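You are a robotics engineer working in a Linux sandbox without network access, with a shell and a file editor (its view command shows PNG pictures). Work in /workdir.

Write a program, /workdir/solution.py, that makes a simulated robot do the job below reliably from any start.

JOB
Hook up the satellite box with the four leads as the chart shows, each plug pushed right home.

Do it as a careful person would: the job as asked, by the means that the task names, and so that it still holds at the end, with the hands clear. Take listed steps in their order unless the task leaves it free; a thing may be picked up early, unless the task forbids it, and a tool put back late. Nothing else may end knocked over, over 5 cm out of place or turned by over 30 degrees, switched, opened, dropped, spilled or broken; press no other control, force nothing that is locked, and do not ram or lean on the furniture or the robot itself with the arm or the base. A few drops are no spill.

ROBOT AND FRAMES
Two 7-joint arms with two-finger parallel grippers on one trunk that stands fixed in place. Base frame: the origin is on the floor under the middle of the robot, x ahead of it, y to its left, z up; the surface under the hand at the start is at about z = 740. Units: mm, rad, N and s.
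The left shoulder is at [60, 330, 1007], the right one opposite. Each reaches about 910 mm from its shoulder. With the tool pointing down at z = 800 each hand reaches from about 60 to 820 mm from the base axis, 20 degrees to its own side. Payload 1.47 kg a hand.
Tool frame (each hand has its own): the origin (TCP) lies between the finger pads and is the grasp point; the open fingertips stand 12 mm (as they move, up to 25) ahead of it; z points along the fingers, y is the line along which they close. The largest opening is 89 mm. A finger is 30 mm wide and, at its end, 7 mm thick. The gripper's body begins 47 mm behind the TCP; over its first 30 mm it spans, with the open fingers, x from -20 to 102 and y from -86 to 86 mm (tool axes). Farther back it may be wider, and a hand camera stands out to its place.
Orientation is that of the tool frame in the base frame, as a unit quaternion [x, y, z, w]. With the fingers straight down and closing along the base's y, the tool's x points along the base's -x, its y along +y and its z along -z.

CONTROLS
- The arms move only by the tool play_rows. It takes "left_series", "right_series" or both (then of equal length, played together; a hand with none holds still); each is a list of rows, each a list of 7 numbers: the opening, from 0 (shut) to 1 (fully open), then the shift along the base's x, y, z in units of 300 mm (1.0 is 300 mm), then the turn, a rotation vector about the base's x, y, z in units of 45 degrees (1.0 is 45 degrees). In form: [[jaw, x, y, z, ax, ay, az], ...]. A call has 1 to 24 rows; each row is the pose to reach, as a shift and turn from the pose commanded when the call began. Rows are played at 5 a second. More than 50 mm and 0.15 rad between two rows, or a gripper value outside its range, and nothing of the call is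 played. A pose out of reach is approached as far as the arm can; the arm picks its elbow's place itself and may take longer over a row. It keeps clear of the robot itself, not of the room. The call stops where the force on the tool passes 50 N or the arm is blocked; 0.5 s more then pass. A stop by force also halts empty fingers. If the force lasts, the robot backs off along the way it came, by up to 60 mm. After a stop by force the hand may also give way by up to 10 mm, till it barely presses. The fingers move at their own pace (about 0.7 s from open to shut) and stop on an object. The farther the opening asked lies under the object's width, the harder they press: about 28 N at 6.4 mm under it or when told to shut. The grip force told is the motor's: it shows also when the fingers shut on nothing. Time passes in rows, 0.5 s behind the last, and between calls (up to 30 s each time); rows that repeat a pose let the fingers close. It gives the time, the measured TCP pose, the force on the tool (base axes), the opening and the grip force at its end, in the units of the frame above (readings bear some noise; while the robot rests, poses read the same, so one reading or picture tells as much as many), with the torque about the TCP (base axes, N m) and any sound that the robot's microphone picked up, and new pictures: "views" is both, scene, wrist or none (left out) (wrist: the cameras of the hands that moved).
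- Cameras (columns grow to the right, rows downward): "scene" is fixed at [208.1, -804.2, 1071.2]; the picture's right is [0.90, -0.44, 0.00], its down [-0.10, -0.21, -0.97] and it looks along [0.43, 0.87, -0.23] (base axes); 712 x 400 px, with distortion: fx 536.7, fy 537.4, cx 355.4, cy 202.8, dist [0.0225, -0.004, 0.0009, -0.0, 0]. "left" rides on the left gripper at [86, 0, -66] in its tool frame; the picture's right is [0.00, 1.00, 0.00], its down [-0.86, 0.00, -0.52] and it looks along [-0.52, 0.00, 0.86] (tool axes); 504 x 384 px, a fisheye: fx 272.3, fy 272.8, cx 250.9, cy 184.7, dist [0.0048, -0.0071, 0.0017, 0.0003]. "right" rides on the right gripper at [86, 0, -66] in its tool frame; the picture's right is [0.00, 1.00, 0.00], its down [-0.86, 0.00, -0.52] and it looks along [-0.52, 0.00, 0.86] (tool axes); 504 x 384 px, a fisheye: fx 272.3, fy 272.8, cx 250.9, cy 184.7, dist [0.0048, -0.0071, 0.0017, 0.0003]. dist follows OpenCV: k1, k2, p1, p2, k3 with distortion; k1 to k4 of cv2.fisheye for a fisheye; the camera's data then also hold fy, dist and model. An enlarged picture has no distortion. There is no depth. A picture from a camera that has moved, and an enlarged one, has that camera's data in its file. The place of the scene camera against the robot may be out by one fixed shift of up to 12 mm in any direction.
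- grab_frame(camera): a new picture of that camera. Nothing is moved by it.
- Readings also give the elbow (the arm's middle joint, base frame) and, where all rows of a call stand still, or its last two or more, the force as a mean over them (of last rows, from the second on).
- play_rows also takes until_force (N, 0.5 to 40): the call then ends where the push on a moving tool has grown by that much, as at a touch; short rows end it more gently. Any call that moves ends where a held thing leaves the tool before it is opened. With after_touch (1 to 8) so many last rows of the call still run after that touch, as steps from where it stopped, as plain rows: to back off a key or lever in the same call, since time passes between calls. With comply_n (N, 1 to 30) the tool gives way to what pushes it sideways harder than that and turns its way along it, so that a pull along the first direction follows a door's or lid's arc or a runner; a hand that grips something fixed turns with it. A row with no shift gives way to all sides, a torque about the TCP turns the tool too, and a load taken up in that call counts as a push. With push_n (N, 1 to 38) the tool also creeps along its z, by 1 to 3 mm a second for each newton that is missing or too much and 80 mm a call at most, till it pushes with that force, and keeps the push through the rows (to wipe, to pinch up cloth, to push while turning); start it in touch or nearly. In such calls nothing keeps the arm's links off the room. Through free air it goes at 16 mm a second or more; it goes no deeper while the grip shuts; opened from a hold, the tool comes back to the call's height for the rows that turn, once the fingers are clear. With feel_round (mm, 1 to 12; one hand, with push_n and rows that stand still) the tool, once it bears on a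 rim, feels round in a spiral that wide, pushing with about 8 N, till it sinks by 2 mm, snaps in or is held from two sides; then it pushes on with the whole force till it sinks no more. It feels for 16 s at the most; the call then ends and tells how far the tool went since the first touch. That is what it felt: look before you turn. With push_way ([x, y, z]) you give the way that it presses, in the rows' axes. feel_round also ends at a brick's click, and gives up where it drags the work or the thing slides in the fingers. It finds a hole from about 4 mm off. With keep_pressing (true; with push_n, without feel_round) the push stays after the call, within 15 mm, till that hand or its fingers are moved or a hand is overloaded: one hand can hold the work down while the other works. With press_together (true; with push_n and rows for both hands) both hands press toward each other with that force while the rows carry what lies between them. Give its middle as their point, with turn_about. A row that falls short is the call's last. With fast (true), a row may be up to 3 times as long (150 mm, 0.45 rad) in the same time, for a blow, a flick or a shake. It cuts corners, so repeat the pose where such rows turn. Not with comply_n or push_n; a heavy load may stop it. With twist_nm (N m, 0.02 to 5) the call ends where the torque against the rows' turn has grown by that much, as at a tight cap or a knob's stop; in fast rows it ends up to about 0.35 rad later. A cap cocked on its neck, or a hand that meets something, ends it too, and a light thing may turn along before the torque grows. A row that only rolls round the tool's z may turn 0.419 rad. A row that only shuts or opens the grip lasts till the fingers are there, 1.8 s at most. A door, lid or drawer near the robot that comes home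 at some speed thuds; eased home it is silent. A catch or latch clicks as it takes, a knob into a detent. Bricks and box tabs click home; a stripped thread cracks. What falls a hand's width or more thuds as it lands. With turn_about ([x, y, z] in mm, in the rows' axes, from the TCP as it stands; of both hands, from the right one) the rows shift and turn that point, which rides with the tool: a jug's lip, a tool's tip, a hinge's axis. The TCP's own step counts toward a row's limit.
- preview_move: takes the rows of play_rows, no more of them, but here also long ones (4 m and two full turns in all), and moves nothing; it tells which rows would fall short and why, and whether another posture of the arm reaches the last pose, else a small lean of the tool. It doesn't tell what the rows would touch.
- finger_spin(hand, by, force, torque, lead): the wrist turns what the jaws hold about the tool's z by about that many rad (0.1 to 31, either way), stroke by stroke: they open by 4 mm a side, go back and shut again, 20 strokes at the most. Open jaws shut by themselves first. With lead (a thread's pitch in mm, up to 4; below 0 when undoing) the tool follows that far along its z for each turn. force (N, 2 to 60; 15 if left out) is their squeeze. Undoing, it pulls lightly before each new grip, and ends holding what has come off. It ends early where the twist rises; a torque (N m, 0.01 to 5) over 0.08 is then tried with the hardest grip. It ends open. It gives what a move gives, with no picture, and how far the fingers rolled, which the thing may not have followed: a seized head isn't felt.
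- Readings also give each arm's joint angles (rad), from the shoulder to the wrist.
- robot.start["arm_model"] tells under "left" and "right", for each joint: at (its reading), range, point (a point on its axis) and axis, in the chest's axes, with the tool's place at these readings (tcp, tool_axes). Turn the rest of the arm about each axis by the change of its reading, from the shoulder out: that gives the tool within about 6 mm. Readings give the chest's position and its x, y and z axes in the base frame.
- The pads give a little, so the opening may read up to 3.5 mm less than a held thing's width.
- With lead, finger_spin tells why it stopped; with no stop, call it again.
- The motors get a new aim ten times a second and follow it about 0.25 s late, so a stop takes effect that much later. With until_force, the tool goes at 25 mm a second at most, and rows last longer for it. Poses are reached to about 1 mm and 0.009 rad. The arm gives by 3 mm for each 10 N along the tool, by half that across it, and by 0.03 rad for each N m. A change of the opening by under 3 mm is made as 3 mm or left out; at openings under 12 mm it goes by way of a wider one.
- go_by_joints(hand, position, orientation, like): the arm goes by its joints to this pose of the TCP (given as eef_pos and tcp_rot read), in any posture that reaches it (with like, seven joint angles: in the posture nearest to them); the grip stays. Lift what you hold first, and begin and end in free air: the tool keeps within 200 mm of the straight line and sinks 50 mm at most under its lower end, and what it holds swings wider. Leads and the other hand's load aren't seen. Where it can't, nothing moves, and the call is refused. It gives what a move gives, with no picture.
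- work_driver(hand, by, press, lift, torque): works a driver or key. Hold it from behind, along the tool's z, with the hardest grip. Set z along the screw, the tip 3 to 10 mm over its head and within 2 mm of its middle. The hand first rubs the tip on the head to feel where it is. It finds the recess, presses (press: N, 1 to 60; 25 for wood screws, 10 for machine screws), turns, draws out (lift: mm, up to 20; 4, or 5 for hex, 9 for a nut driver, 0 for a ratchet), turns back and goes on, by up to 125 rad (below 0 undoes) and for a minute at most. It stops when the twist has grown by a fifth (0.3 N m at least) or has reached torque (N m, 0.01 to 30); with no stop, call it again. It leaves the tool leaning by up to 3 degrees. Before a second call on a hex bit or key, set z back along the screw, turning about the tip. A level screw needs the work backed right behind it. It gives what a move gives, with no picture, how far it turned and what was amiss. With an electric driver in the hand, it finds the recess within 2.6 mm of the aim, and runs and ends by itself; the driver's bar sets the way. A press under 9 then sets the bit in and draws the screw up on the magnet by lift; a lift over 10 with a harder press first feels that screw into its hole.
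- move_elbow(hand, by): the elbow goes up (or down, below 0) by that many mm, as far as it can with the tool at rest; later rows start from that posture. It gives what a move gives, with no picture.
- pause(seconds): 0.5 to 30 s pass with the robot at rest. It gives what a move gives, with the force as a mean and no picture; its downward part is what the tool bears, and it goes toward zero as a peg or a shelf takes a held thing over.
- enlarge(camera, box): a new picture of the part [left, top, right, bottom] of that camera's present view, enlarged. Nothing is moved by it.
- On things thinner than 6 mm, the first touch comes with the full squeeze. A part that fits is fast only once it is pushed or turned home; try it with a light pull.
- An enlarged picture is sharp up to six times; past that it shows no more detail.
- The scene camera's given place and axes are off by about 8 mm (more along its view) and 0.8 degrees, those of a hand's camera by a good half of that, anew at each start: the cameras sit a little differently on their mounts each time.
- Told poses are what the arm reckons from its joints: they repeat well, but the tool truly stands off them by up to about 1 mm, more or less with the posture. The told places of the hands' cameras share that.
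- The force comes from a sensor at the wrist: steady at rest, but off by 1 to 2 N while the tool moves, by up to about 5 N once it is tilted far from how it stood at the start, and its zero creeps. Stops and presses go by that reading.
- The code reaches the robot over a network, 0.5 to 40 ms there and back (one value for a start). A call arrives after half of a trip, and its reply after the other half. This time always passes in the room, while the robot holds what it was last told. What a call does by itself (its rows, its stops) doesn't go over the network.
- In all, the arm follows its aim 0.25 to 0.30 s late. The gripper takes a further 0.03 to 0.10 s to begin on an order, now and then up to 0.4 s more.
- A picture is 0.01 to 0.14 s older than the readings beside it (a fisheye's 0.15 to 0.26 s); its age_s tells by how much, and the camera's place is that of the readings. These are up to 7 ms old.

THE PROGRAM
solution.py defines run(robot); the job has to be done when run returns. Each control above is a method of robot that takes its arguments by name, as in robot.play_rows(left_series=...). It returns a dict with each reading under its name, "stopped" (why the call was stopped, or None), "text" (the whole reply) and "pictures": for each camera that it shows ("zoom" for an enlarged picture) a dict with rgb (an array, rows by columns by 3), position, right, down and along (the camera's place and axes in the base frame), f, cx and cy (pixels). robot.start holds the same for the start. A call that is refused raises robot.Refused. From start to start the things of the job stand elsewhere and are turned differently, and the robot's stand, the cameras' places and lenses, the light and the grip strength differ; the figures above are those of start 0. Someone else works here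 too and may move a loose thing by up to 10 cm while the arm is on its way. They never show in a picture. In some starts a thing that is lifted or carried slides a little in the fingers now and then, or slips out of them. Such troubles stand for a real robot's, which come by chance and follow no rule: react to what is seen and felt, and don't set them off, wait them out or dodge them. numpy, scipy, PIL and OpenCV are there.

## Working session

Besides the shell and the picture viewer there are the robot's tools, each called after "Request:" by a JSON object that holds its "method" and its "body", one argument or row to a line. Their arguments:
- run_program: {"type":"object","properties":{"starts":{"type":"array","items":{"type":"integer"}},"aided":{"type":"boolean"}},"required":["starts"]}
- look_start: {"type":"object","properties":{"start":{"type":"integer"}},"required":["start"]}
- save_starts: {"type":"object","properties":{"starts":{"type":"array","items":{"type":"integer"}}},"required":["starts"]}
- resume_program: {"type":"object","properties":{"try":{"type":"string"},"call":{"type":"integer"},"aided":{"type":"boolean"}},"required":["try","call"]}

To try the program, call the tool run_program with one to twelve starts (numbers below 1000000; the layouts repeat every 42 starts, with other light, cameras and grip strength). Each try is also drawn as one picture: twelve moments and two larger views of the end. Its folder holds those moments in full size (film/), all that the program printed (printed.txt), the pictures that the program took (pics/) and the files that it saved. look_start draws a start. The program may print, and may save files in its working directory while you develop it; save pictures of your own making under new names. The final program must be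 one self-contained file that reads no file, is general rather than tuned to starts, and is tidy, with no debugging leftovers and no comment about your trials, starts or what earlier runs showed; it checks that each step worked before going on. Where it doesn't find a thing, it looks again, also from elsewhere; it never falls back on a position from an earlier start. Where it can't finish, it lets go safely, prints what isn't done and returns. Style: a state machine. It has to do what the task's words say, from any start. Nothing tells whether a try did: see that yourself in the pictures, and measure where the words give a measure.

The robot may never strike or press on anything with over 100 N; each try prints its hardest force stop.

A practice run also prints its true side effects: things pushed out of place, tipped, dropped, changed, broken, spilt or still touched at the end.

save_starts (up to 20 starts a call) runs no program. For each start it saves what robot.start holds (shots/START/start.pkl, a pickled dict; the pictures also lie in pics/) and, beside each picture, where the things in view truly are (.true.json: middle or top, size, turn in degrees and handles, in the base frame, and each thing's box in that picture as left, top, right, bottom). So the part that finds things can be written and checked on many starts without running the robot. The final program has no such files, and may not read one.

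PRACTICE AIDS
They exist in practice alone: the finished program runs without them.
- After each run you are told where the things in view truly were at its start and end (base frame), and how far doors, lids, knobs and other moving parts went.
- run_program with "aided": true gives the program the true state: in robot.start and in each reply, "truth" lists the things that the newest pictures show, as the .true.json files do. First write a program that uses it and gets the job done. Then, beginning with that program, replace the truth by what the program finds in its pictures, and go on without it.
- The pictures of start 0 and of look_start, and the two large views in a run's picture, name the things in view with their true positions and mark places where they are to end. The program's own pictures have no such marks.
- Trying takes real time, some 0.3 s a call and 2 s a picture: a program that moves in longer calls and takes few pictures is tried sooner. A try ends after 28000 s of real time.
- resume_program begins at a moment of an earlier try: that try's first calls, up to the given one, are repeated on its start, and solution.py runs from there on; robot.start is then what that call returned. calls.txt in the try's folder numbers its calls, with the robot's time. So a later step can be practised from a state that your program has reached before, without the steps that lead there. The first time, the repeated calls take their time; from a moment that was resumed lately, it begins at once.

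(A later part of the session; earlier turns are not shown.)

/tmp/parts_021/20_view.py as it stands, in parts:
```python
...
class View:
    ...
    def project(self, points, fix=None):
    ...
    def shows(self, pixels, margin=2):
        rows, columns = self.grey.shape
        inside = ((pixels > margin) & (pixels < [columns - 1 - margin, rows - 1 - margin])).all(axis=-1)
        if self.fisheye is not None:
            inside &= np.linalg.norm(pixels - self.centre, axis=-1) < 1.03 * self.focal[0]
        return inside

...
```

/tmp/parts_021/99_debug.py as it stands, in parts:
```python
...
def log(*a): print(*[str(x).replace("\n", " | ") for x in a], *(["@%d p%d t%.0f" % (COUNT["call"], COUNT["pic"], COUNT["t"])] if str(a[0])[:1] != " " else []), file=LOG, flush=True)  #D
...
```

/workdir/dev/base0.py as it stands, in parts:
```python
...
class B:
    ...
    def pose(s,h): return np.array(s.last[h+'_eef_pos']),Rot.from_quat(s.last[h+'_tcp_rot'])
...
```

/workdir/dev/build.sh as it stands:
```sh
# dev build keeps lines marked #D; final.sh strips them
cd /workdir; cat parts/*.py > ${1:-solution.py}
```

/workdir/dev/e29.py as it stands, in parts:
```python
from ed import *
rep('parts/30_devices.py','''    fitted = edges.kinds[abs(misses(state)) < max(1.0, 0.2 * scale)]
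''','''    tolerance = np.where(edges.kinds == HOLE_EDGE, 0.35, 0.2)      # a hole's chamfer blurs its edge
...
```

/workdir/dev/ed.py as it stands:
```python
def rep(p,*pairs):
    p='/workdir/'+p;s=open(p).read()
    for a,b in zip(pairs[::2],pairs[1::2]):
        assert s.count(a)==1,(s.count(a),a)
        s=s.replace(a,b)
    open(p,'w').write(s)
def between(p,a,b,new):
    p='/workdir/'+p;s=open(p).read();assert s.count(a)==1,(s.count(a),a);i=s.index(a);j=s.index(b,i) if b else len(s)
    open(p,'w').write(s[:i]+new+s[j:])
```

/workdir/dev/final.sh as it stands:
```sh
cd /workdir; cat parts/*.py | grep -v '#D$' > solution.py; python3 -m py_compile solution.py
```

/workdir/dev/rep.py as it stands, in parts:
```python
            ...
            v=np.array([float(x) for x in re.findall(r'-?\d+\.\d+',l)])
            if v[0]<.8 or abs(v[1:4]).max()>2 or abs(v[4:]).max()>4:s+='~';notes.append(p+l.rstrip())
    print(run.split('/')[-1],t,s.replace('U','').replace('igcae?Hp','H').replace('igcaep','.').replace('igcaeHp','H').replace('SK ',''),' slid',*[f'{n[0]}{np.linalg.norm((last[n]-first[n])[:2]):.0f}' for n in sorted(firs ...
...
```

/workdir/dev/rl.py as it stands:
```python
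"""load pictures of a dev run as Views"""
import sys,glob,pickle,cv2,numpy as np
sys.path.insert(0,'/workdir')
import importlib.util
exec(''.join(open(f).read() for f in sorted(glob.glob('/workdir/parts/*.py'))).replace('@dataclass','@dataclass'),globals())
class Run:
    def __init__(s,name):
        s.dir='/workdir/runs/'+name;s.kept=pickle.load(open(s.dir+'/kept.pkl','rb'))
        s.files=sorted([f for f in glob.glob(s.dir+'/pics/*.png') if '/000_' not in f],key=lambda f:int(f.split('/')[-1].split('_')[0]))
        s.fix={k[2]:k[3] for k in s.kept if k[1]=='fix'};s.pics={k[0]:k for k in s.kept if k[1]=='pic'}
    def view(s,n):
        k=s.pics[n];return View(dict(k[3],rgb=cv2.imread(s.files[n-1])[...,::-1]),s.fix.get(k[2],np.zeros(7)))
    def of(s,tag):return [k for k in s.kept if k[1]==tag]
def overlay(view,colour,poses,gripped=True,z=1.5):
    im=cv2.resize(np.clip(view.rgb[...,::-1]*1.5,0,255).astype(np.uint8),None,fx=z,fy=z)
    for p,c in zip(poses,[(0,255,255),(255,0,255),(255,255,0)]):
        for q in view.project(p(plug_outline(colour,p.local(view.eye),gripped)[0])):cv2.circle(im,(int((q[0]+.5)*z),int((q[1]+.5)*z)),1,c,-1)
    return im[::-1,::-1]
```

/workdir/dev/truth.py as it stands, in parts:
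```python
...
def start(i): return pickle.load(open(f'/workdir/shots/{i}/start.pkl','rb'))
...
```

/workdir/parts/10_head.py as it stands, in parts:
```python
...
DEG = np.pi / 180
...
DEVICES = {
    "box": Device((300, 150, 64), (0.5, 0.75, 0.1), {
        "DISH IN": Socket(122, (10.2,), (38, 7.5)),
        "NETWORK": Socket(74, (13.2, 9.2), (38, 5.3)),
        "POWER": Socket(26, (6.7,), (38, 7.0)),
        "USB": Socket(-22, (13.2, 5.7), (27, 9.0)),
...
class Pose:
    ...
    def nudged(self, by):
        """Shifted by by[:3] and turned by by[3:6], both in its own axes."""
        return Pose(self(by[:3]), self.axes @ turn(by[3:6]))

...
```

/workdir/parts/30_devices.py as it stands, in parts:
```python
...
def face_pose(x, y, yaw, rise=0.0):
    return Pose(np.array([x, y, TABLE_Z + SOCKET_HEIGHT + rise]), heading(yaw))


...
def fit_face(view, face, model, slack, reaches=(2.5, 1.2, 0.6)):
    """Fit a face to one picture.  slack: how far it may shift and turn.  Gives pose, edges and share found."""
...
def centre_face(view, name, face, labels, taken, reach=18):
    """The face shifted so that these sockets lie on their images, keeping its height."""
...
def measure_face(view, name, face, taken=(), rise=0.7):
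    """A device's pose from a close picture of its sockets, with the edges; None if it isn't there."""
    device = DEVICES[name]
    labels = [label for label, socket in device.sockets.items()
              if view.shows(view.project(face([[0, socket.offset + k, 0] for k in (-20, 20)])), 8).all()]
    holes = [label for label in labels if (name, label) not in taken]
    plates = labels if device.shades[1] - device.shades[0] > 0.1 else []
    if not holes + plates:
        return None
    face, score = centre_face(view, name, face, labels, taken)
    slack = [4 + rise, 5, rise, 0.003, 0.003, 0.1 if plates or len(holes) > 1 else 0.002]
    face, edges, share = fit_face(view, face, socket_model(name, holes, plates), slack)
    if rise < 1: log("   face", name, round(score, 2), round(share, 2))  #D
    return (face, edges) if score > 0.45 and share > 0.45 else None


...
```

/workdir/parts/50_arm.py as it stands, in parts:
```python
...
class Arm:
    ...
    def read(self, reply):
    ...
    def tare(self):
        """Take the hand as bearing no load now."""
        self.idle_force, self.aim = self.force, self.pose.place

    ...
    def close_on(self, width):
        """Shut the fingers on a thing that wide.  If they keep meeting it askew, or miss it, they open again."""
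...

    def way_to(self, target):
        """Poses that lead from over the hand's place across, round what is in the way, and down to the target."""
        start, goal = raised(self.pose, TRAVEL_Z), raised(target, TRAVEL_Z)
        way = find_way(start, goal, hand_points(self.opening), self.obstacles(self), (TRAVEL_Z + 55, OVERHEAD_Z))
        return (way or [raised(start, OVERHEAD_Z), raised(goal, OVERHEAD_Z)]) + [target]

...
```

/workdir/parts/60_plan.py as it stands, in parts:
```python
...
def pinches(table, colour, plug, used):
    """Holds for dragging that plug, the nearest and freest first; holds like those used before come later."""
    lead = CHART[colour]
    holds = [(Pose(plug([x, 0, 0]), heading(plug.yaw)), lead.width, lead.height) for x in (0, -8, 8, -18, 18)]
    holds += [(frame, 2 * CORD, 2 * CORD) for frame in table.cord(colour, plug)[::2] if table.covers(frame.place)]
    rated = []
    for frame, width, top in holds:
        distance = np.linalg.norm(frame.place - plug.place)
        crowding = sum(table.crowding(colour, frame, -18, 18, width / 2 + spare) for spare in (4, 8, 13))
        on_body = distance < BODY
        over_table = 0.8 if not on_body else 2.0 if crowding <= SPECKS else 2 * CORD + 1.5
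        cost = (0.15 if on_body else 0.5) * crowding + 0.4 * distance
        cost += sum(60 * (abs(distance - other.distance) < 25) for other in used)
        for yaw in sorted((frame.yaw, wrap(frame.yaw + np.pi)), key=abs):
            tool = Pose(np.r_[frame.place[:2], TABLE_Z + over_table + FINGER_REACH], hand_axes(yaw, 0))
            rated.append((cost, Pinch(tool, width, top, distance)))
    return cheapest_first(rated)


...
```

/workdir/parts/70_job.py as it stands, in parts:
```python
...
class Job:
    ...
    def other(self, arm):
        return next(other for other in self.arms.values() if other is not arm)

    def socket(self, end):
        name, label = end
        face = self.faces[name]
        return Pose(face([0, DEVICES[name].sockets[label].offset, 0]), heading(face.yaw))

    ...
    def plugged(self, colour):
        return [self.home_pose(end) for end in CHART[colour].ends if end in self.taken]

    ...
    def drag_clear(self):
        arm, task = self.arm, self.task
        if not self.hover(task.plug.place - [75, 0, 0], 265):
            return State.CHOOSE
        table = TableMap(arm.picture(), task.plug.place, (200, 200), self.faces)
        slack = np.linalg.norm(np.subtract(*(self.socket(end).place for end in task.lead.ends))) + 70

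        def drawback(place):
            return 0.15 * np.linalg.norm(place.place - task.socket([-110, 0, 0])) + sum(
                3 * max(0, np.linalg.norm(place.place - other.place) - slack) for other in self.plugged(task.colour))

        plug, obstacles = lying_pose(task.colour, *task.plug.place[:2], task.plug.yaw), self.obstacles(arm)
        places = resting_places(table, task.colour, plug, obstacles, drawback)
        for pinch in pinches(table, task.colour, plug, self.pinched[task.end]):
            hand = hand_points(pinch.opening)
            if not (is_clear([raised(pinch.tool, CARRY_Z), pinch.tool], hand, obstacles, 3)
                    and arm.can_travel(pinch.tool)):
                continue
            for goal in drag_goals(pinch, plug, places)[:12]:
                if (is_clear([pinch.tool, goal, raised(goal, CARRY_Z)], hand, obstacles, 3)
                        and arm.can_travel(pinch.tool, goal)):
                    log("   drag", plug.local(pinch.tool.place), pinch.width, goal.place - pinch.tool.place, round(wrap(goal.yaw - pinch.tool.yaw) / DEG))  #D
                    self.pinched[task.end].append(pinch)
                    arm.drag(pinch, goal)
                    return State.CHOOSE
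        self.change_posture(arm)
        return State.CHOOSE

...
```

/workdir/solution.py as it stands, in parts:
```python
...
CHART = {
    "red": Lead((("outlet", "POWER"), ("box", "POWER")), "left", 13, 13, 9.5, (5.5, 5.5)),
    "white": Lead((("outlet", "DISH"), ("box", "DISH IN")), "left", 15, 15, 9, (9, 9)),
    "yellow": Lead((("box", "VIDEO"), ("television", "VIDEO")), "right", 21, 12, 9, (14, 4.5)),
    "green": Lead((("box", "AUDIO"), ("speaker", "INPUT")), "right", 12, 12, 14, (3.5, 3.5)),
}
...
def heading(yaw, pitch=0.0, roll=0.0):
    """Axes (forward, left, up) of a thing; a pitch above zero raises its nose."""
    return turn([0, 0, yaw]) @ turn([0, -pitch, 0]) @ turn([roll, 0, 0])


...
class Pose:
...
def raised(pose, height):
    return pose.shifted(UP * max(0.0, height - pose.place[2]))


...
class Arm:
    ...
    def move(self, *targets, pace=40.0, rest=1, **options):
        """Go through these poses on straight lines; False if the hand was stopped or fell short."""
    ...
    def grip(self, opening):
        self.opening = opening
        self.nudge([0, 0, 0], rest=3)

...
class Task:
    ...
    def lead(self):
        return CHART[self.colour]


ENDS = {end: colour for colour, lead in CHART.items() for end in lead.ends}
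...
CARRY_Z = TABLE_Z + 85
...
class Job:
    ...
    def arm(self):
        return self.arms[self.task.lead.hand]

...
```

```bash
cd /workdir && cat > dev/t_face2.py <<'EOF'
import sys,re; sys.path.insert(0,'/workdir/dev')
import rl; from rl import *
rl.log=lambda *a:None
np.set_printoptions(precision=2)
good=[]
for d in sorted(glob.glob('/workdir/runs/026_start*')):
    r=Run(d.split('/')[-1]);taken=set();L=open(d+'/log.txt').read().split('\n')
    for i,l in enumerate(L):
        if l.startswith('RELEASE'):q=l.split("'");taken.add((q[3],q[5]))
        if l.startswith(('CHECK','MEASURE')):
            q=l.split("'");name,label=q[3],q[5];j=i+1
            while L[j][:1]==' ':j+=1
            n=int(L[j].split()[-2][1:]);s=[x for x in L[i:j] if ' socket' in x]
            if not s or name=='speaker':continue
            v=[float(x) for x in re.findall(r'-?\d+\.\d+',s[-1])]
            f=face_pose(v[0],v[1],v[3]*DEG).nudged([0,-DEVICES[name].sockets[label].offset,0,0,0,0]);view=r.view(n)
            for off in ([0,48],[0,-48]):
                g=f.nudged([*off,0,0,0,0]);dev=DEVICES[name]
                labels=[a for a,s in dev.sockets.items() if view.shows(view.project(g([[0,s.offset+k,0] for k in(-20,20)])),8).all()]
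                if labels and measure_face(view,name,g,taken):
                    print(d[-3:],n,q[0],name,label,off,[a+'*'*((name,a) in taken) for a in labels],round(centre_face(view,name,g,labels,taken)[1],2),round(rl.fit_face.share,2))
EOF
python3 dev/t_face2.py
```

```text
192 22 CHECK ( box DISH IN [0, -48] ['DISH IN*'] 0.77 1.0
192 38 CHECK ( television VIDEO [0, -48] ['VIDEO*'] 0.64 1.0
192 79 CHECK ( box AUDIO [0, -48] ['POWER*', 'USB', 'AUDIO*'] 0.56 0.54
192 86 CHECK ( box VIDEO [0, 48] ['VIDEO*'] 0.66 0.89
193 30 CHECK ( box DISH IN [0, -48] ['DISH IN*'] 0.78 1.0
193 38 CHECK ( television VIDEO [0, -48] ['VIDEO*'] 0.62 1.0
193 89 CHECK ( box VIDEO [0, 48] ['VIDEO*'] 0.68 0.87
194 22 CHECK ( box DISH IN [0, -48] ['DISH IN*'] 0.77 1.0
194 38 CHECK ( television VIDEO [0, -48] ['VIDEO*'] 0.65 1.0
194 54 CHECK ( box VIDEO [0, 48] ['VIDEO*'] 0.63 0.87
196 22 CHECK ( box VIDEO [0, 48] ['VIDEO*'] 0.69 1.0
196 31 CHECK ( television VIDEO [0, -48] ['VIDEO*'] 0.61 1.0
196 47 CHECK ( box DISH IN [0, -48] ['DISH IN*'] 0.77 1.0
196 51 MEASURE ( outlet DISH [0, 48] ['DISH'] 0.52 0.5
196 59 MEASURE ( box AUDIO [0, 48] ['AUDIO', 'VIDEO*'] 0.66 0.54
196 64 CHECK ( box AUDIO [0, 48] ['AUDIO*', 'VIDEO*'] 0.66 0.94
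198 23 CHECK ( box VIDEO [0, 48] ['VIDEO*'] 0.71 1.0
198 31 CHECK ( box DISH IN [0, -48] ['DISH IN*'] 0.77 1.0
198 34 MEASURE ( outlet DISH [0, 48] ['DISH'] 0.5 0.46
198 48 CHECK ( television VIDEO [0, -48] ['VIDEO*'] 0.62 1.0
198 56 CHECK ( box AUDIO [0, 48] ['AUDIO*', 'VIDEO*'] 0.66 0.94
199 30 CHECK ( box DISH IN [0, -48] ['DISH IN*'] 0.77 1.0
199 38 CHECK ( television VIDEO [0, -48] ['VIDEO*'] 0.63 1.0
199 39 CHECK ( television VIDEO [0, -48] ['VIDEO*'] 0.63 1.0
199 54 CHECK ( box POWER [0, -48] ['DISH IN*', 'NETWORK', 'POWER*'] 0.63 0.47
199 79 CHECK ( box VIDEO [0, 48] ['VIDEO*'] 0.73 1.0
199 90 MEASURE ( box AUDIO [0, 48] ['AUDIO', 'VIDEO*'] 0.68 0.46
199 95 CHECK ( box AUDIO [0, 48] ['AUDIO*', 'VIDEO*'] 0.7 0.94
199 95 CHECK ( box AUDIO [0, -48] ['POWER*', 'USB', 'AUDIO*'] 0.55 0.5
200 22 CHECK ( box VIDEO [0, 48] ['VIDEO*'] 0.73 1.0
200 39 CHECK ( box DISH IN [0, -48] ['DISH IN*'] 0.77 1.0
200 48 CHECK ( television VIDEO [0, -48] ['VIDEO*'] 0.63 1.0
200 56 CHECK ( box AUDIO [0, 48] ['AUDIO*', 'VIDEO*'] 0.67 0.94
200 64 CHECK ( box POWER [0, 48] ['POWER*', 'USB', 'AUDIO*'] 0.6 0.64
201 23 CHECK ( television VIDEO [0, -48] ['VIDEO*'] 0.6 1.0
201 39 CHECK ( box DISH IN [0, -48] ['DISH IN*'] 0.75 1.0
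201 55 CHECK ( box VIDEO [0, 48] ['VIDEO*'] 0.66 0.89
203 23 CHECK ( box DISH IN [0, -48] ['DISH IN*'] 0.78 1.0
203 31 CHECK ( television VIDEO [0, -48] ['VIDEO*'] 0.62 1.0
203 34 MEASURE ( outlet DISH [0, 48] ['DISH'] 0.53 0.46
203 55 CHECK ( box VIDEO [0, 48] ['VIDEO*'] 0.66 0.87
203 63 CHECK ( box POWER [0, -48] ['DISH IN*', 'NETWORK', 'POWER*'] 0.65 0.53
204 32 CHECK ( box VIDEO [0, 48] ['VIDEO*'] 0.72 1.0
204 41 CHECK ( television VIDEO [0, -48] ['VIDEO*'] 0.63 1.0
204 44 MEASURE ( box AUDIO [0, 48] ['AUDIO', 'VIDEO*'] 0.68 0.5
204 65 MEASURE ( box AUDIO [0, 48] ['AUDIO', 'VIDEO*'] 0.67 0.5
204 70 CHECK ( box AUDIO [0, 48] ['AUDIO*', 'VIDEO*'] 0.67 0.94
204 86 CHECK ( box DISH IN [0, -48] ['DISH IN*'] 0.76 1.0
206 18 MEASURE ( outlet DISH [0, 48] ['DISH'] 0.49 0.46
206 32 CHECK ( box DISH IN [0, -48] ['DISH IN*'] 0.78 1.0
206 40 CHECK ( box VIDEO [0, 48] ['VIDEO*'] 0.73 1.0
206 49 CHECK ( television VIDEO [0, -48] ['VIDEO*'] 0.64 1.0
206 52 MEASURE ( box AUDIO [0, 48] ['AUDIO', 'VIDEO*'] 0.69 0.46
206 57 CHECK ( box AUDIO [0, 48] ['AUDIO*', 'VIDEO*'] 0.7 0.94
207 30 CHECK ( box DISH IN [0, -48] ['DISH IN*'] 0.78 1.0
207 40 CHECK ( television VIDEO [0, -48] ['VIDEO*'] 0.63 1.0
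207 41 CHECK ( television VIDEO [0, -48] ['VIDEO*'] 0.63 1.0
207 57 CHECK ( box VIDEO [0, 48] ['VIDEO*'] 0.67 0.85
```

```bash
cd /workdir && grep -h "   face box" runs/02[3-6]_*/log.txt | sort -k4 -n | head -8; cat > dev/t_cal.py <<'EOF'
import sys,re; sys.path.insert(0,'/workdir/dev')
import rl; from rl import *
rl.log=lambda *a:None
np.set_printoptions(precision=2)
A=[]
for d in sorted(glob.glob('/workdir/runs/02[56]_start*')):
    r=Run(d.split('/')[-1]);L=open(d+'/log.txt').read().split('\n')
    n=int([l for l in L if l.startswith('CALIBRATE')][-1].split()[-2][1:])
    v=[float(x) for x in re.findall(r'-?\d+\.\d+',[l for l in L if 'search box' in l][0])]
    i=[i for i,l in enumerate(L) if 'face box' in l][0];yaw=[float(x) for x in re.findall(r'-?\d+\.\d+',L[i+1])][3]
    f=face_pose(v[1],v[2],yaw*DEG,v[3]-776);o=[]
    for k in range(n+1,n+11):
        view=r.view(k);view.fix=np.zeros(7);m=measure_face(view,'box',f,rise=6);o.append(rl.fit_face.share*(1 if m else -1))
    A.append(o)
print(np.sort(np.array(A),axis=0)[:3])
EOF
python3 dev/t_cal.py
```

```text
   face box 0.84 0.54
   face box 0.86 0.54
   face box 0.85 0.68
   face box 0.83 0.71
   face box 0.84 0.71
   face box 0.91 0.71
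   face box 0.85 0.75
   face box 0.8 0.79
[[ 1.00  0.96  0.87  1.00  1.00  0.99  0.98 -0.14  1.00 -0.21]
 [ 1.00  0.99  0.94  1.00  1.00  1.00  0.99 -0.06  1.00  0.96]
 [ 1.00  0.99  0.95  1.00  1.00  1.00  0.99  0.88  1.00  0.98]]
```

```bash
cd /workdir/dev && cat > e30.py <<'EOF'
from ed import *
rep('parts/30_devices.py','if score > 0.45 and share > 0.45 else None','if min(score, share) > 0.4 and score + share > 1.25 else None')
EOF
PYTHONPATH=. python3 e30.py; cd ..; python3 dev/t_cal.py; python3 dev/t_face2.py | grep -c MEASURE; sed -i 's/v\[0\]<.8 or/v[0]<.65 or/' dev/rep.py; sh dev/build.sh; sed -n 1,95p parts/30_devices.py; sed -n 203,240p parts/30_devices.py; sed -n 1,50p parts/20_view.py
```

```text
[[ 1.00  0.96  0.87  1.00  1.00  0.99  0.98 -0.14  1.00 -0.21]
 [ 1.00  0.99  0.94  1.00  1.00  1.00  0.99 -0.06  1.00  0.96]
 [ 1.00  0.99  0.95  1.00  1.00  1.00  0.99  0.88  1.00  0.98]]
0
# ------------------------------------------------------- seeing the devices
# A device's pose is that of its face: the origin in the middle of the row of
# sockets, x into the device, y to the left.

HOLE_EDGE, PLATE_EDGE = 0, 1
FACE_ROWS = (24.0, -24.0)


def face_pose(x, y, yaw, rise=0.0):
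    return Pose(np.array([x, y, TABLE_Z + SOCKET_HEIGHT + rise]), heading(yaw))


def detail(image):
    return image - cv2.blur(image, (17, 17))


def draw_face(name, pitch):
    """What a device's face looks like from the front, at pitch mm for each pixel."""
    device, fine = DEVICES[name], 8
    face, plate, ink = device.shades
    columns, rows = int((device.size[0] - 6) / pitch), int((FACE_ROWS[0] - FACE_ROWS[1]) / pitch)
    y, z = np.meshgrid(((columns * fine - 1) / 2 - np.arange(columns * fine)) * pitch / fine,
                       FACE_ROWS[0] - (np.arange(rows * fine) + 0.5) * pitch / fine)
    image = np.full(y.shape, face, np.float32)
    for label, socket in device.sockets.items():
        across = socket.offset - y
        image[(abs(across) < PLATE[0] / 2) & (abs(z) < PLATE[1] / 2)] = plate
        if len(socket.hole) == 1:
            image[np.hypot(across, z) < socket.hole[0] / 2] = 0.05
        else:
            image[(abs(across) < socket.hole[0] / 2) & (abs(z) < socket.hole[1] / 2)] = 0.05
        text = cv2.putText(np.zeros((80, 400), np.uint8), label, (10, 60), cv2.FONT_HERSHEY_SIMPLEX, 2, 1, 8)
        left, top, width, height = cv2.boundingRect(text)
        cover = sample(text.astype(np.float32), np.stack(
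            [left + (across / socket.label[0] + 0.5) * width,
             top + ((16.5 - z) / socket.label[1] + 0.5) * height], axis=-1))
        image += cover * (ink - image)
    return cv2.GaussianBlur(cv2.resize(image, (columns, rows), interpolation=cv2.INTER_AREA), (0, 0), 0.8)


def bare_part(name, taken, shape, pitch):
    """The part of a face's drawing that the plugs in the taken sockets can't hide."""
    bare = np.ones(shape, bool)
    y = ((shape[1] - 1) / 2 - np.arange(shape[1])) * pitch
    for label, socket in DEVICES[name].sockets.items():
        if (name, label) in taken:
            bare[int((FACE_ROWS[0] - 8) / pitch):, abs(y - socket.offset) < 24] = False
    return bare


class FaceFinder:
    """Finds the devices' faces in a wide picture by trying upright planes against their drawings."""
    PITCH = 2.0

    def __init__(self, view):
        self.camera = view.told.nudged(view.fix)
        self.lens = np.array([[250.0, 0, 400], [0, 250.0, 260], [0, 0, 1]])
        column, row = np.meshgrid(np.arange(800.0), np.arange(520.0))
        rays = np.stack([column, row, np.ones_like(row)], axis=-1) @ np.linalg.inv(self.lens).T
        self.rgb = cv2.GaussianBlur(sample(view.rgb, view.project(self.camera(100 * rays))), (0, 0), 0.7)
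        self.grey = self.rgb.mean(axis=2)

    def front(self, image, face, columns, rows):
        """The picture laid on the plane of that face."""
        corner = self.camera.local(face([0, (columns - 1) * self.PITCH / 2, FACE_ROWS[0] - self.PITCH / 2]))
        steps = -self.PITCH * self.camera.axes.T @ face.axes[:, 1:]
        return cv2.warpPerspective(image, self.lens @ np.column_stack([steps, corner]), (columns, rows),
                                   flags=cv2.INTER_LINEAR | cv2.WARP_INVERSE_MAP)

    def likeness(self, drawing, bare, face):
        patch = detail(self.front(self.grey, face, *drawing.shape[::-1]))[bare]
        return np.corrcoef(patch, drawing[bare])[0, 1] if patch.std() > 2 else 0.0

    def is_brown(self, face):
        """Is the face much redder than the light things on it?"""
        colours = self.front(self.rgb, face, 50, 24).reshape(-1, 3) + 5
        light = colours[np.argsort(colours.sum(axis=1))[-60:]].mean(axis=0)
        red, _, blue = np.median(colours, axis=0) / light
        return red > 1.4 * blue

    def find(self, name, others, taken):
        """The best place for that device clear of the others, and how well it matches (up to 1)."""
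        drawing = detail(draw_face(name, self.PITCH))
        rows, columns = drawing.shape
        bare = bare_part(name, taken, drawing.shape, self.PITCH)
        guesses = []
        for yaw in np.arange(-44, 45, 4 if name == "box" else 8) * DEG:
            for distance in np.geomspace(120, 620, 130):
                plane = face_pose(*(self.camera.place + distance * ahead(yaw))[:2], yaw)
                strip = detail(self.front(self.grey, plane, 560, rows))
                scores = cv2.matchTemplate(strip, drawing, cv2.TM_CCOEFF_NORMED)[0]
                scores[scores > 0.99] = 0
                for k in np.flatnonzero((scores == ndimage.maximum_filter1d(scores, 31)) & (scores > 0.3)):
                    guesses.append((scores[k], *plane([0, ((560 - columns) / 2 - k) * self.PITCH, 0])[:2], yaw, 0))
        best, tried = (None, 0.0), []


def calibrate(sightings):
    """From (face, edges) of one device seen from several places: the camera's fix, the face, and if all agree."""
    face = sightings[-1][0]
    slack = np.r_[4, 4, 8, 0.006, 0.006, 0.006, 0.004,           # the camera
                  10, 10, 1.0, 0.002, 0.002, 0.05, 0.3, 0.3,     # the face and its edges
                  np.tile([0.25, 0.25, 0.25, 0.0005, 0.0005, 0.0005], len(sightings))]   # the arm, each time
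    level = Pose(np.r_[face.place[:2], TABLE_Z + SOCKET_HEIGHT], heading(face.yaw))

    def errors(x):
        p = x * slack
        pose = level.nudged(p[7:13])
        return np.concatenate([0.5 * soften(edges.misses(pose.nudged(p[15 + 6 * k:21 + 6 * k]),
                                                         p[13 + edges.kinds], p[:7]) / sigma)
                               for k, (_, edges) in enumerate(sightings)] + [x])

    state = np.zeros(len(slack))
    for sigma in (3.0, 0.4):
        state = least_squares(errors, state, method="lm").x
    log("   calib", round(abs(state[15:]).max(), 1), round(np.mean(errors(state) ** 2), 3))  #D
    return (state * slack)[:7], level.nudged((state * slack)[7:13]), abs(state[15:]).max() < 6 and np.mean(errors(state) ** 2) < 0.4


# ------------------------------------------------------------------ pictures

def sample(image, pixels):
    """The image's values at an array of (column, row) places, black outside it."""
    flat = np.clip(pixels, -1e4, 1e4).astype(np.float32).reshape(-1, 2)
    padded = np.zeros((-(-len(flat) // 1024) * 1024, 2), np.float32)
    padded[:len(flat)] = flat
    values = cv2.remap(image, padded.reshape(-1, 1024, 2), None, cv2.INTER_LINEAR)
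    return values.reshape(-1, *image.shape[2:])[:len(flat)].reshape(pixels.shape[:-1] + image.shape[2:])


class View:
    """A picture with its camera.  fix corrects the camera's place, axes and focal length."""

    def __init__(self, picture, fix):
        self.rgb = np.asarray(picture["rgb"], np.float32)
        self.grey = self.rgb.mean(axis=2)
        axes = np.array([picture["right"], picture["down"], picture["along"]], float).T
        self.told = Pose(np.array(picture["position"], float), Rotation.from_matrix(axes).as_matrix())
        self.focal = np.array([picture["f"], picture.get("fy", picture["f"])])
        self.centre = np.array([picture["cx"], picture["cy"]])
        self.fisheye = picture["dist"] if picture.get("model") == "fisheye" else None
        self.fix = fix

    @property
    def eye(self):
        return self.told(self.fix[:3])

    def project(self, points, fix=None):
        fix = self.fix if fix is None else fix
        v = self.told.nudged(fix).local(points)
        if self.fisheye is None:
            flat = v[..., :2] / np.maximum(v[..., 2:], 1.0)
        else:
            radius = np.maximum(np.hypot(v[..., 0], v[..., 1]), 1e-9)
            angle = np.arctan2(radius, v[..., 2])
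            angle = angle * np.polyval([*self.fisheye[::-1], 1.0], angle ** 2)
            flat = v[..., :2] * (angle / radius)[..., None]
        return flat * self.focal * (1 + fix[6]) + self.centre

    def shows(self, pixels, margin=2):
        rows, columns = self.grey.shape
        inside = ((pixels > margin) & (pixels < [columns - 1 - margin, rows - 1 - margin])).all(axis=-1)
        if self.fisheye is not None:
            inside &= np.linalg.norm(pixels - self.centre, axis=-1) < 1.03 * self.focal[0]
        return inside

    def scale(self, point):
        """Pixels for each mm at that point."""
        return self.focal[0] / np.linalg.norm(point - self.eye)
```

```bash
cd /workdir && cat > dev/x3.py <<'EOF'

Plain = Job
class Job(Plain):
    """practice only: lets each plug fall once, to try the recovery"""
    lost = set()
    def lose(self, where):
        end = self.task.end
        if end in self.lost or (list(ENDS).index(end) + int(self.robot.start["left_eef_pos"][0])) % 3 != where: return
        self.lost.add(end); log("   LOSE", where)
        if where == 0: self.arm.move(raised(self.arm.pose, CARRY_Z))
        self.arm.grip(self.task.lead.width + 5); self.arm.grip(0.0)
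    def carry(self): self.lose(0); return Plain.carry(self)
    def align(self): self.lose(1); return Plain.align(self)
    def enter(self): self.lose(2); return Plain.enter(self)
EOF
sh dev/build.sh; cat dev/x3.py >> solution.py
```

```text
(no output)
```

Request:
{"method": "run_program", "body": {
  "starts": [3,14,20,5],
  "aided": true
}}

```text
start 3: the program ran to its end; ended at 1061 s after 834 calls; force stops 0; side effects: none; picture: runs/027_start3/film.png
truly, at the start (base frame, mm): red lead middle [395.0, 207.0, 742.0]; red plug middle [536.0, 333.0, 746.0], turned -98.0 degrees; red plug middle [494.0, 46.0, 746.0], turned -98.0 degrees; white lead middle [446.0, 155.0, 743.0]; white plug middle [518.0, 245.0, 747.0], turned -83.0 degrees; white plug middle [538.0, 86.0, 747.0], turned -83.0 degrees; yellow lead middle [476.0, -154.0, 743.0]; yellow plug middle [570.0, -88.0, 746.0], turned -99.0 degrees; yellow plug middle [545.0, -246.0, 746.0], turned -99.0 degrees; green lead middle [382.0, -132.0, 742.0]; green plug middle [555.0, -3.0, 746.0], turned -108.0 degrees; green plug middle [449.0, -337.0, 746.0], turned -108.0 degrees; satellite box middle [719.0, 18.0, 772.0], turned -82.0 degrees
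truly, at the end (base frame, mm): red lead middle [507.0, 165.0, 752.0]; red plug middle [620.0, 317.0, 776.0], turned -90.0 degrees; red plug middle [630.0, 30.0, 776.0], turned -82.0 degrees; white lead middle [534.0, 190.0, 762.0]; white plug middle [620.0, 263.0, 776.0], turned -90.0 degrees; white plug middle [615.0, 125.0, 776.0], turned -81.0 degrees; yellow lead middle [561.0, -173.0, 761.0]; yellow plug middle [651.0, -114.0, 776.0], turned -83.0 degrees; yellow plug middle [642.0, -228.0, 776.0], turned -92.0 degrees; green lead middle [538.0, -248.0, 751.0]; green plug middle [646.0, -64.0, 776.0], turned -82.0 degrees; green plug middle [685.0, -428.0, 776.0], turned -96.0 degrees

start 14: the program ran to its end; ended at 1128 s after 859 calls; force stops 0; side effects: none; picture: runs/027_start14/film.png
truly, at the start (base frame, mm): red lead middle [395.0, 191.0, 737.0]; red plug middle [568.0, 266.0, 747.0], turned -115.0 degrees; red plug middle [439.0, 9.0, 747.0], turned -117.0 degrees; white lead middle [535.0, 274.0, 743.0]; white plug middle [617.0, 355.0, 747.0], turned -90.0 degrees; white plug middle [618.0, 195.0, 747.0], turned -89.0 degrees; yellow lead middle [455.0, -88.0, 747.0]; yellow plug middle [506.0, 18.0, 746.0], turned -71.0 degrees; yellow plug middle [557.0, -133.0, 746.0], turned -71.0 degrees; green lead middle [423.0, -196.0, 742.0]; green plug middle [552.0, -22.0, 746.0], turned -91.0 degrees; green plug middle [548.0, -372.0, 746.0], turned -91.0 degrees; portable television middle [752.0, -208.0, 835.0], turned -95.0 degrees; speaker middle [741.0, -375.0, 780.0], turned -93.0 degrees
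truly, at the end (base frame, mm): red lead middle [549.0, 224.0, 753.0]; red plug middle [670.0, 367.0, 776.0], turned -90.0 degrees; red plug middle [671.0, 87.0, 776.0], turned -90.0 degrees; white lead middle [586.0, 248.0, 760.0]; white plug middle [670.0, 313.0, 776.0], turned -90.0 degrees; white plug middle [671.0, 183.0, 776.0], turned -90.0 degrees; yellow lead middle [585.0, -114.0, 766.0]; yellow plug middle [669.0, -59.0, 776.0], turned -92.0 degrees; yellow plug middle [673.0, -168.0, 776.0], turned -96.0 degrees; green lead middle [541.0, -185.0, 751.0]; green plug middle [672.0, -9.0, 776.0], turned -90.0 degrees; green plug middle [660.0, -371.0, 776.0], turned -93.0 degrees; speaker middle [743.0, -375.0, 780.0], turned -93.0 degrees

start 20: the program ran to its end; ended at 1298 s after 1038 calls; force stops 0; side effects: none; picture: runs/027_start20/film.png
truly, at the start (base frame, mm): red lead middle [423.0, 205.0, 742.0]; red plug middle [568.0, 332.0, 746.0], turned -99.0 degrees; red plug middle [521.0, 54.0, 746.0], turned -97.0 degrees; white lead middle [441.0, 64.0, 744.0]; white plug middle [503.0, 160.0, 747.0], turned -77.0 degrees; white plug middle [539.0, 4.0, 747.0], turned -77.0 degrees; yellow lead middle [412.0, -210.0, 743.0]; yellow plug middle [490.0, -124.0, 746.0], turned -87.0 degrees; yellow plug middle [500.0, -284.0, 746.0], turned -86.0 degrees; green lead middle [320.0, -207.0, 712.0]; green plug middle [439.0, -37.0, 748.0], turned -89.0 degrees; green plug middle [434.0, -381.0, 748.0], turned -92.0 degrees; satellite box middle [705.0, 22.0, 772.0], turned -79.0 degrees
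truly, at the end (base frame, mm): red lead middle [500.0, 166.0, 752.0]; red plug middle [620.0, 317.0, 776.0], turned -90.0 degrees; red plug middle [617.0, 30.0, 776.0], turned -79.0 degrees; white lead middle [526.0, 190.0, 761.0]; white plug middle [619.0, 263.0, 776.0], turned -90.0 degrees; white plug middle [597.0, 124.0, 776.0], turned -78.0 degrees; yellow lead middle [556.0, -172.0, 761.0]; yellow plug middle [645.0, -113.0, 776.0], turned -79.0 degrees; yellow plug middle [638.0, -218.0, 776.0], turned -87.0 degrees; green lead middle [491.0, -243.0, 751.0]; green plug middle [638.0, -63.0, 776.0], turned -79.0 degrees; green plug middle [604.0, -417.0, 776.0], turned -95.0 degrees; speaker middle [687.0, -424.0, 780.0], turned -95.0 degrees

start 5: the program ran to its end; ended at 1026 s after 821 calls; force stops 0; side effects: none; picture: runs/027_start5/film.png
truly, at the start (base frame, mm): red lead middle [472.0, 402.0, 742.0]; red plug middle [606.0, 535.0, 746.0], turned -95.0 degrees; red plug middle [578.0, 246.0, 746.0], turned -95.0 degrees; white lead middle [408.0, 253.0, 744.0]; white plug middle [509.0, 309.0, 748.0], turned -105.0 degrees; white plug middle [467.0, 154.0, 747.0], turned -105.0 degrees; yellow lead middle [408.0, -72.0, 743.0]; yellow plug middle [491.0, 9.0, 746.0], turned -90.0 degrees; yellow plug middle [491.0, -151.0, 746.0], turned -90.0 degrees; green lead middle [390.0, -135.0, 742.0]; green plug middle [465.0, 67.0, 746.0], turned -75.0 degrees; green plug middle [558.0, -270.0, 746.0], turned -75.0 degrees; portable television middle [721.0, -101.0, 835.0], turned -91.0 degrees; satellite box middle [709.0, 174.0, 772.0], turned -85.0 degrees; speaker middle [679.0, -264.0, 780.0], turned -90.0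 degrees
truly, at the end (base frame, mm): red lead middle [499.0, 327.0, 753.0]; red plug middle [620.0, 467.0, 776.0], turned -90.0 degrees; red plug middle [621.0, 192.0, 776.0], turned -85.0 degrees; white lead middle [531.0, 349.0, 761.0]; white plug middle [619.0, 413.0, 776.0], turned -90.0 degrees; white plug middle [612.0, 288.0, 776.0], turned -85.0 degrees; yellow lead middle [544.0, -11.0, 761.0]; yellow plug middle [633.0, 47.0, 776.0], turned -86.0 degrees; yellow plug middle [626.0, -67.0, 776.0], turned -91.0 degrees; green lead middle [495.0, -85.0, 751.0]; green plug middle [632.0, 97.0, 776.0], turned -85.0 degrees; green plug middle [611.0, -263.0, 775.0], turned -90.0 degrees; speaker middle [694.0, -264.0, 780.0], turned -90.0 degrees; portable television middle [722.0, -100.0, 835.0], turned -92.0 degrees
```

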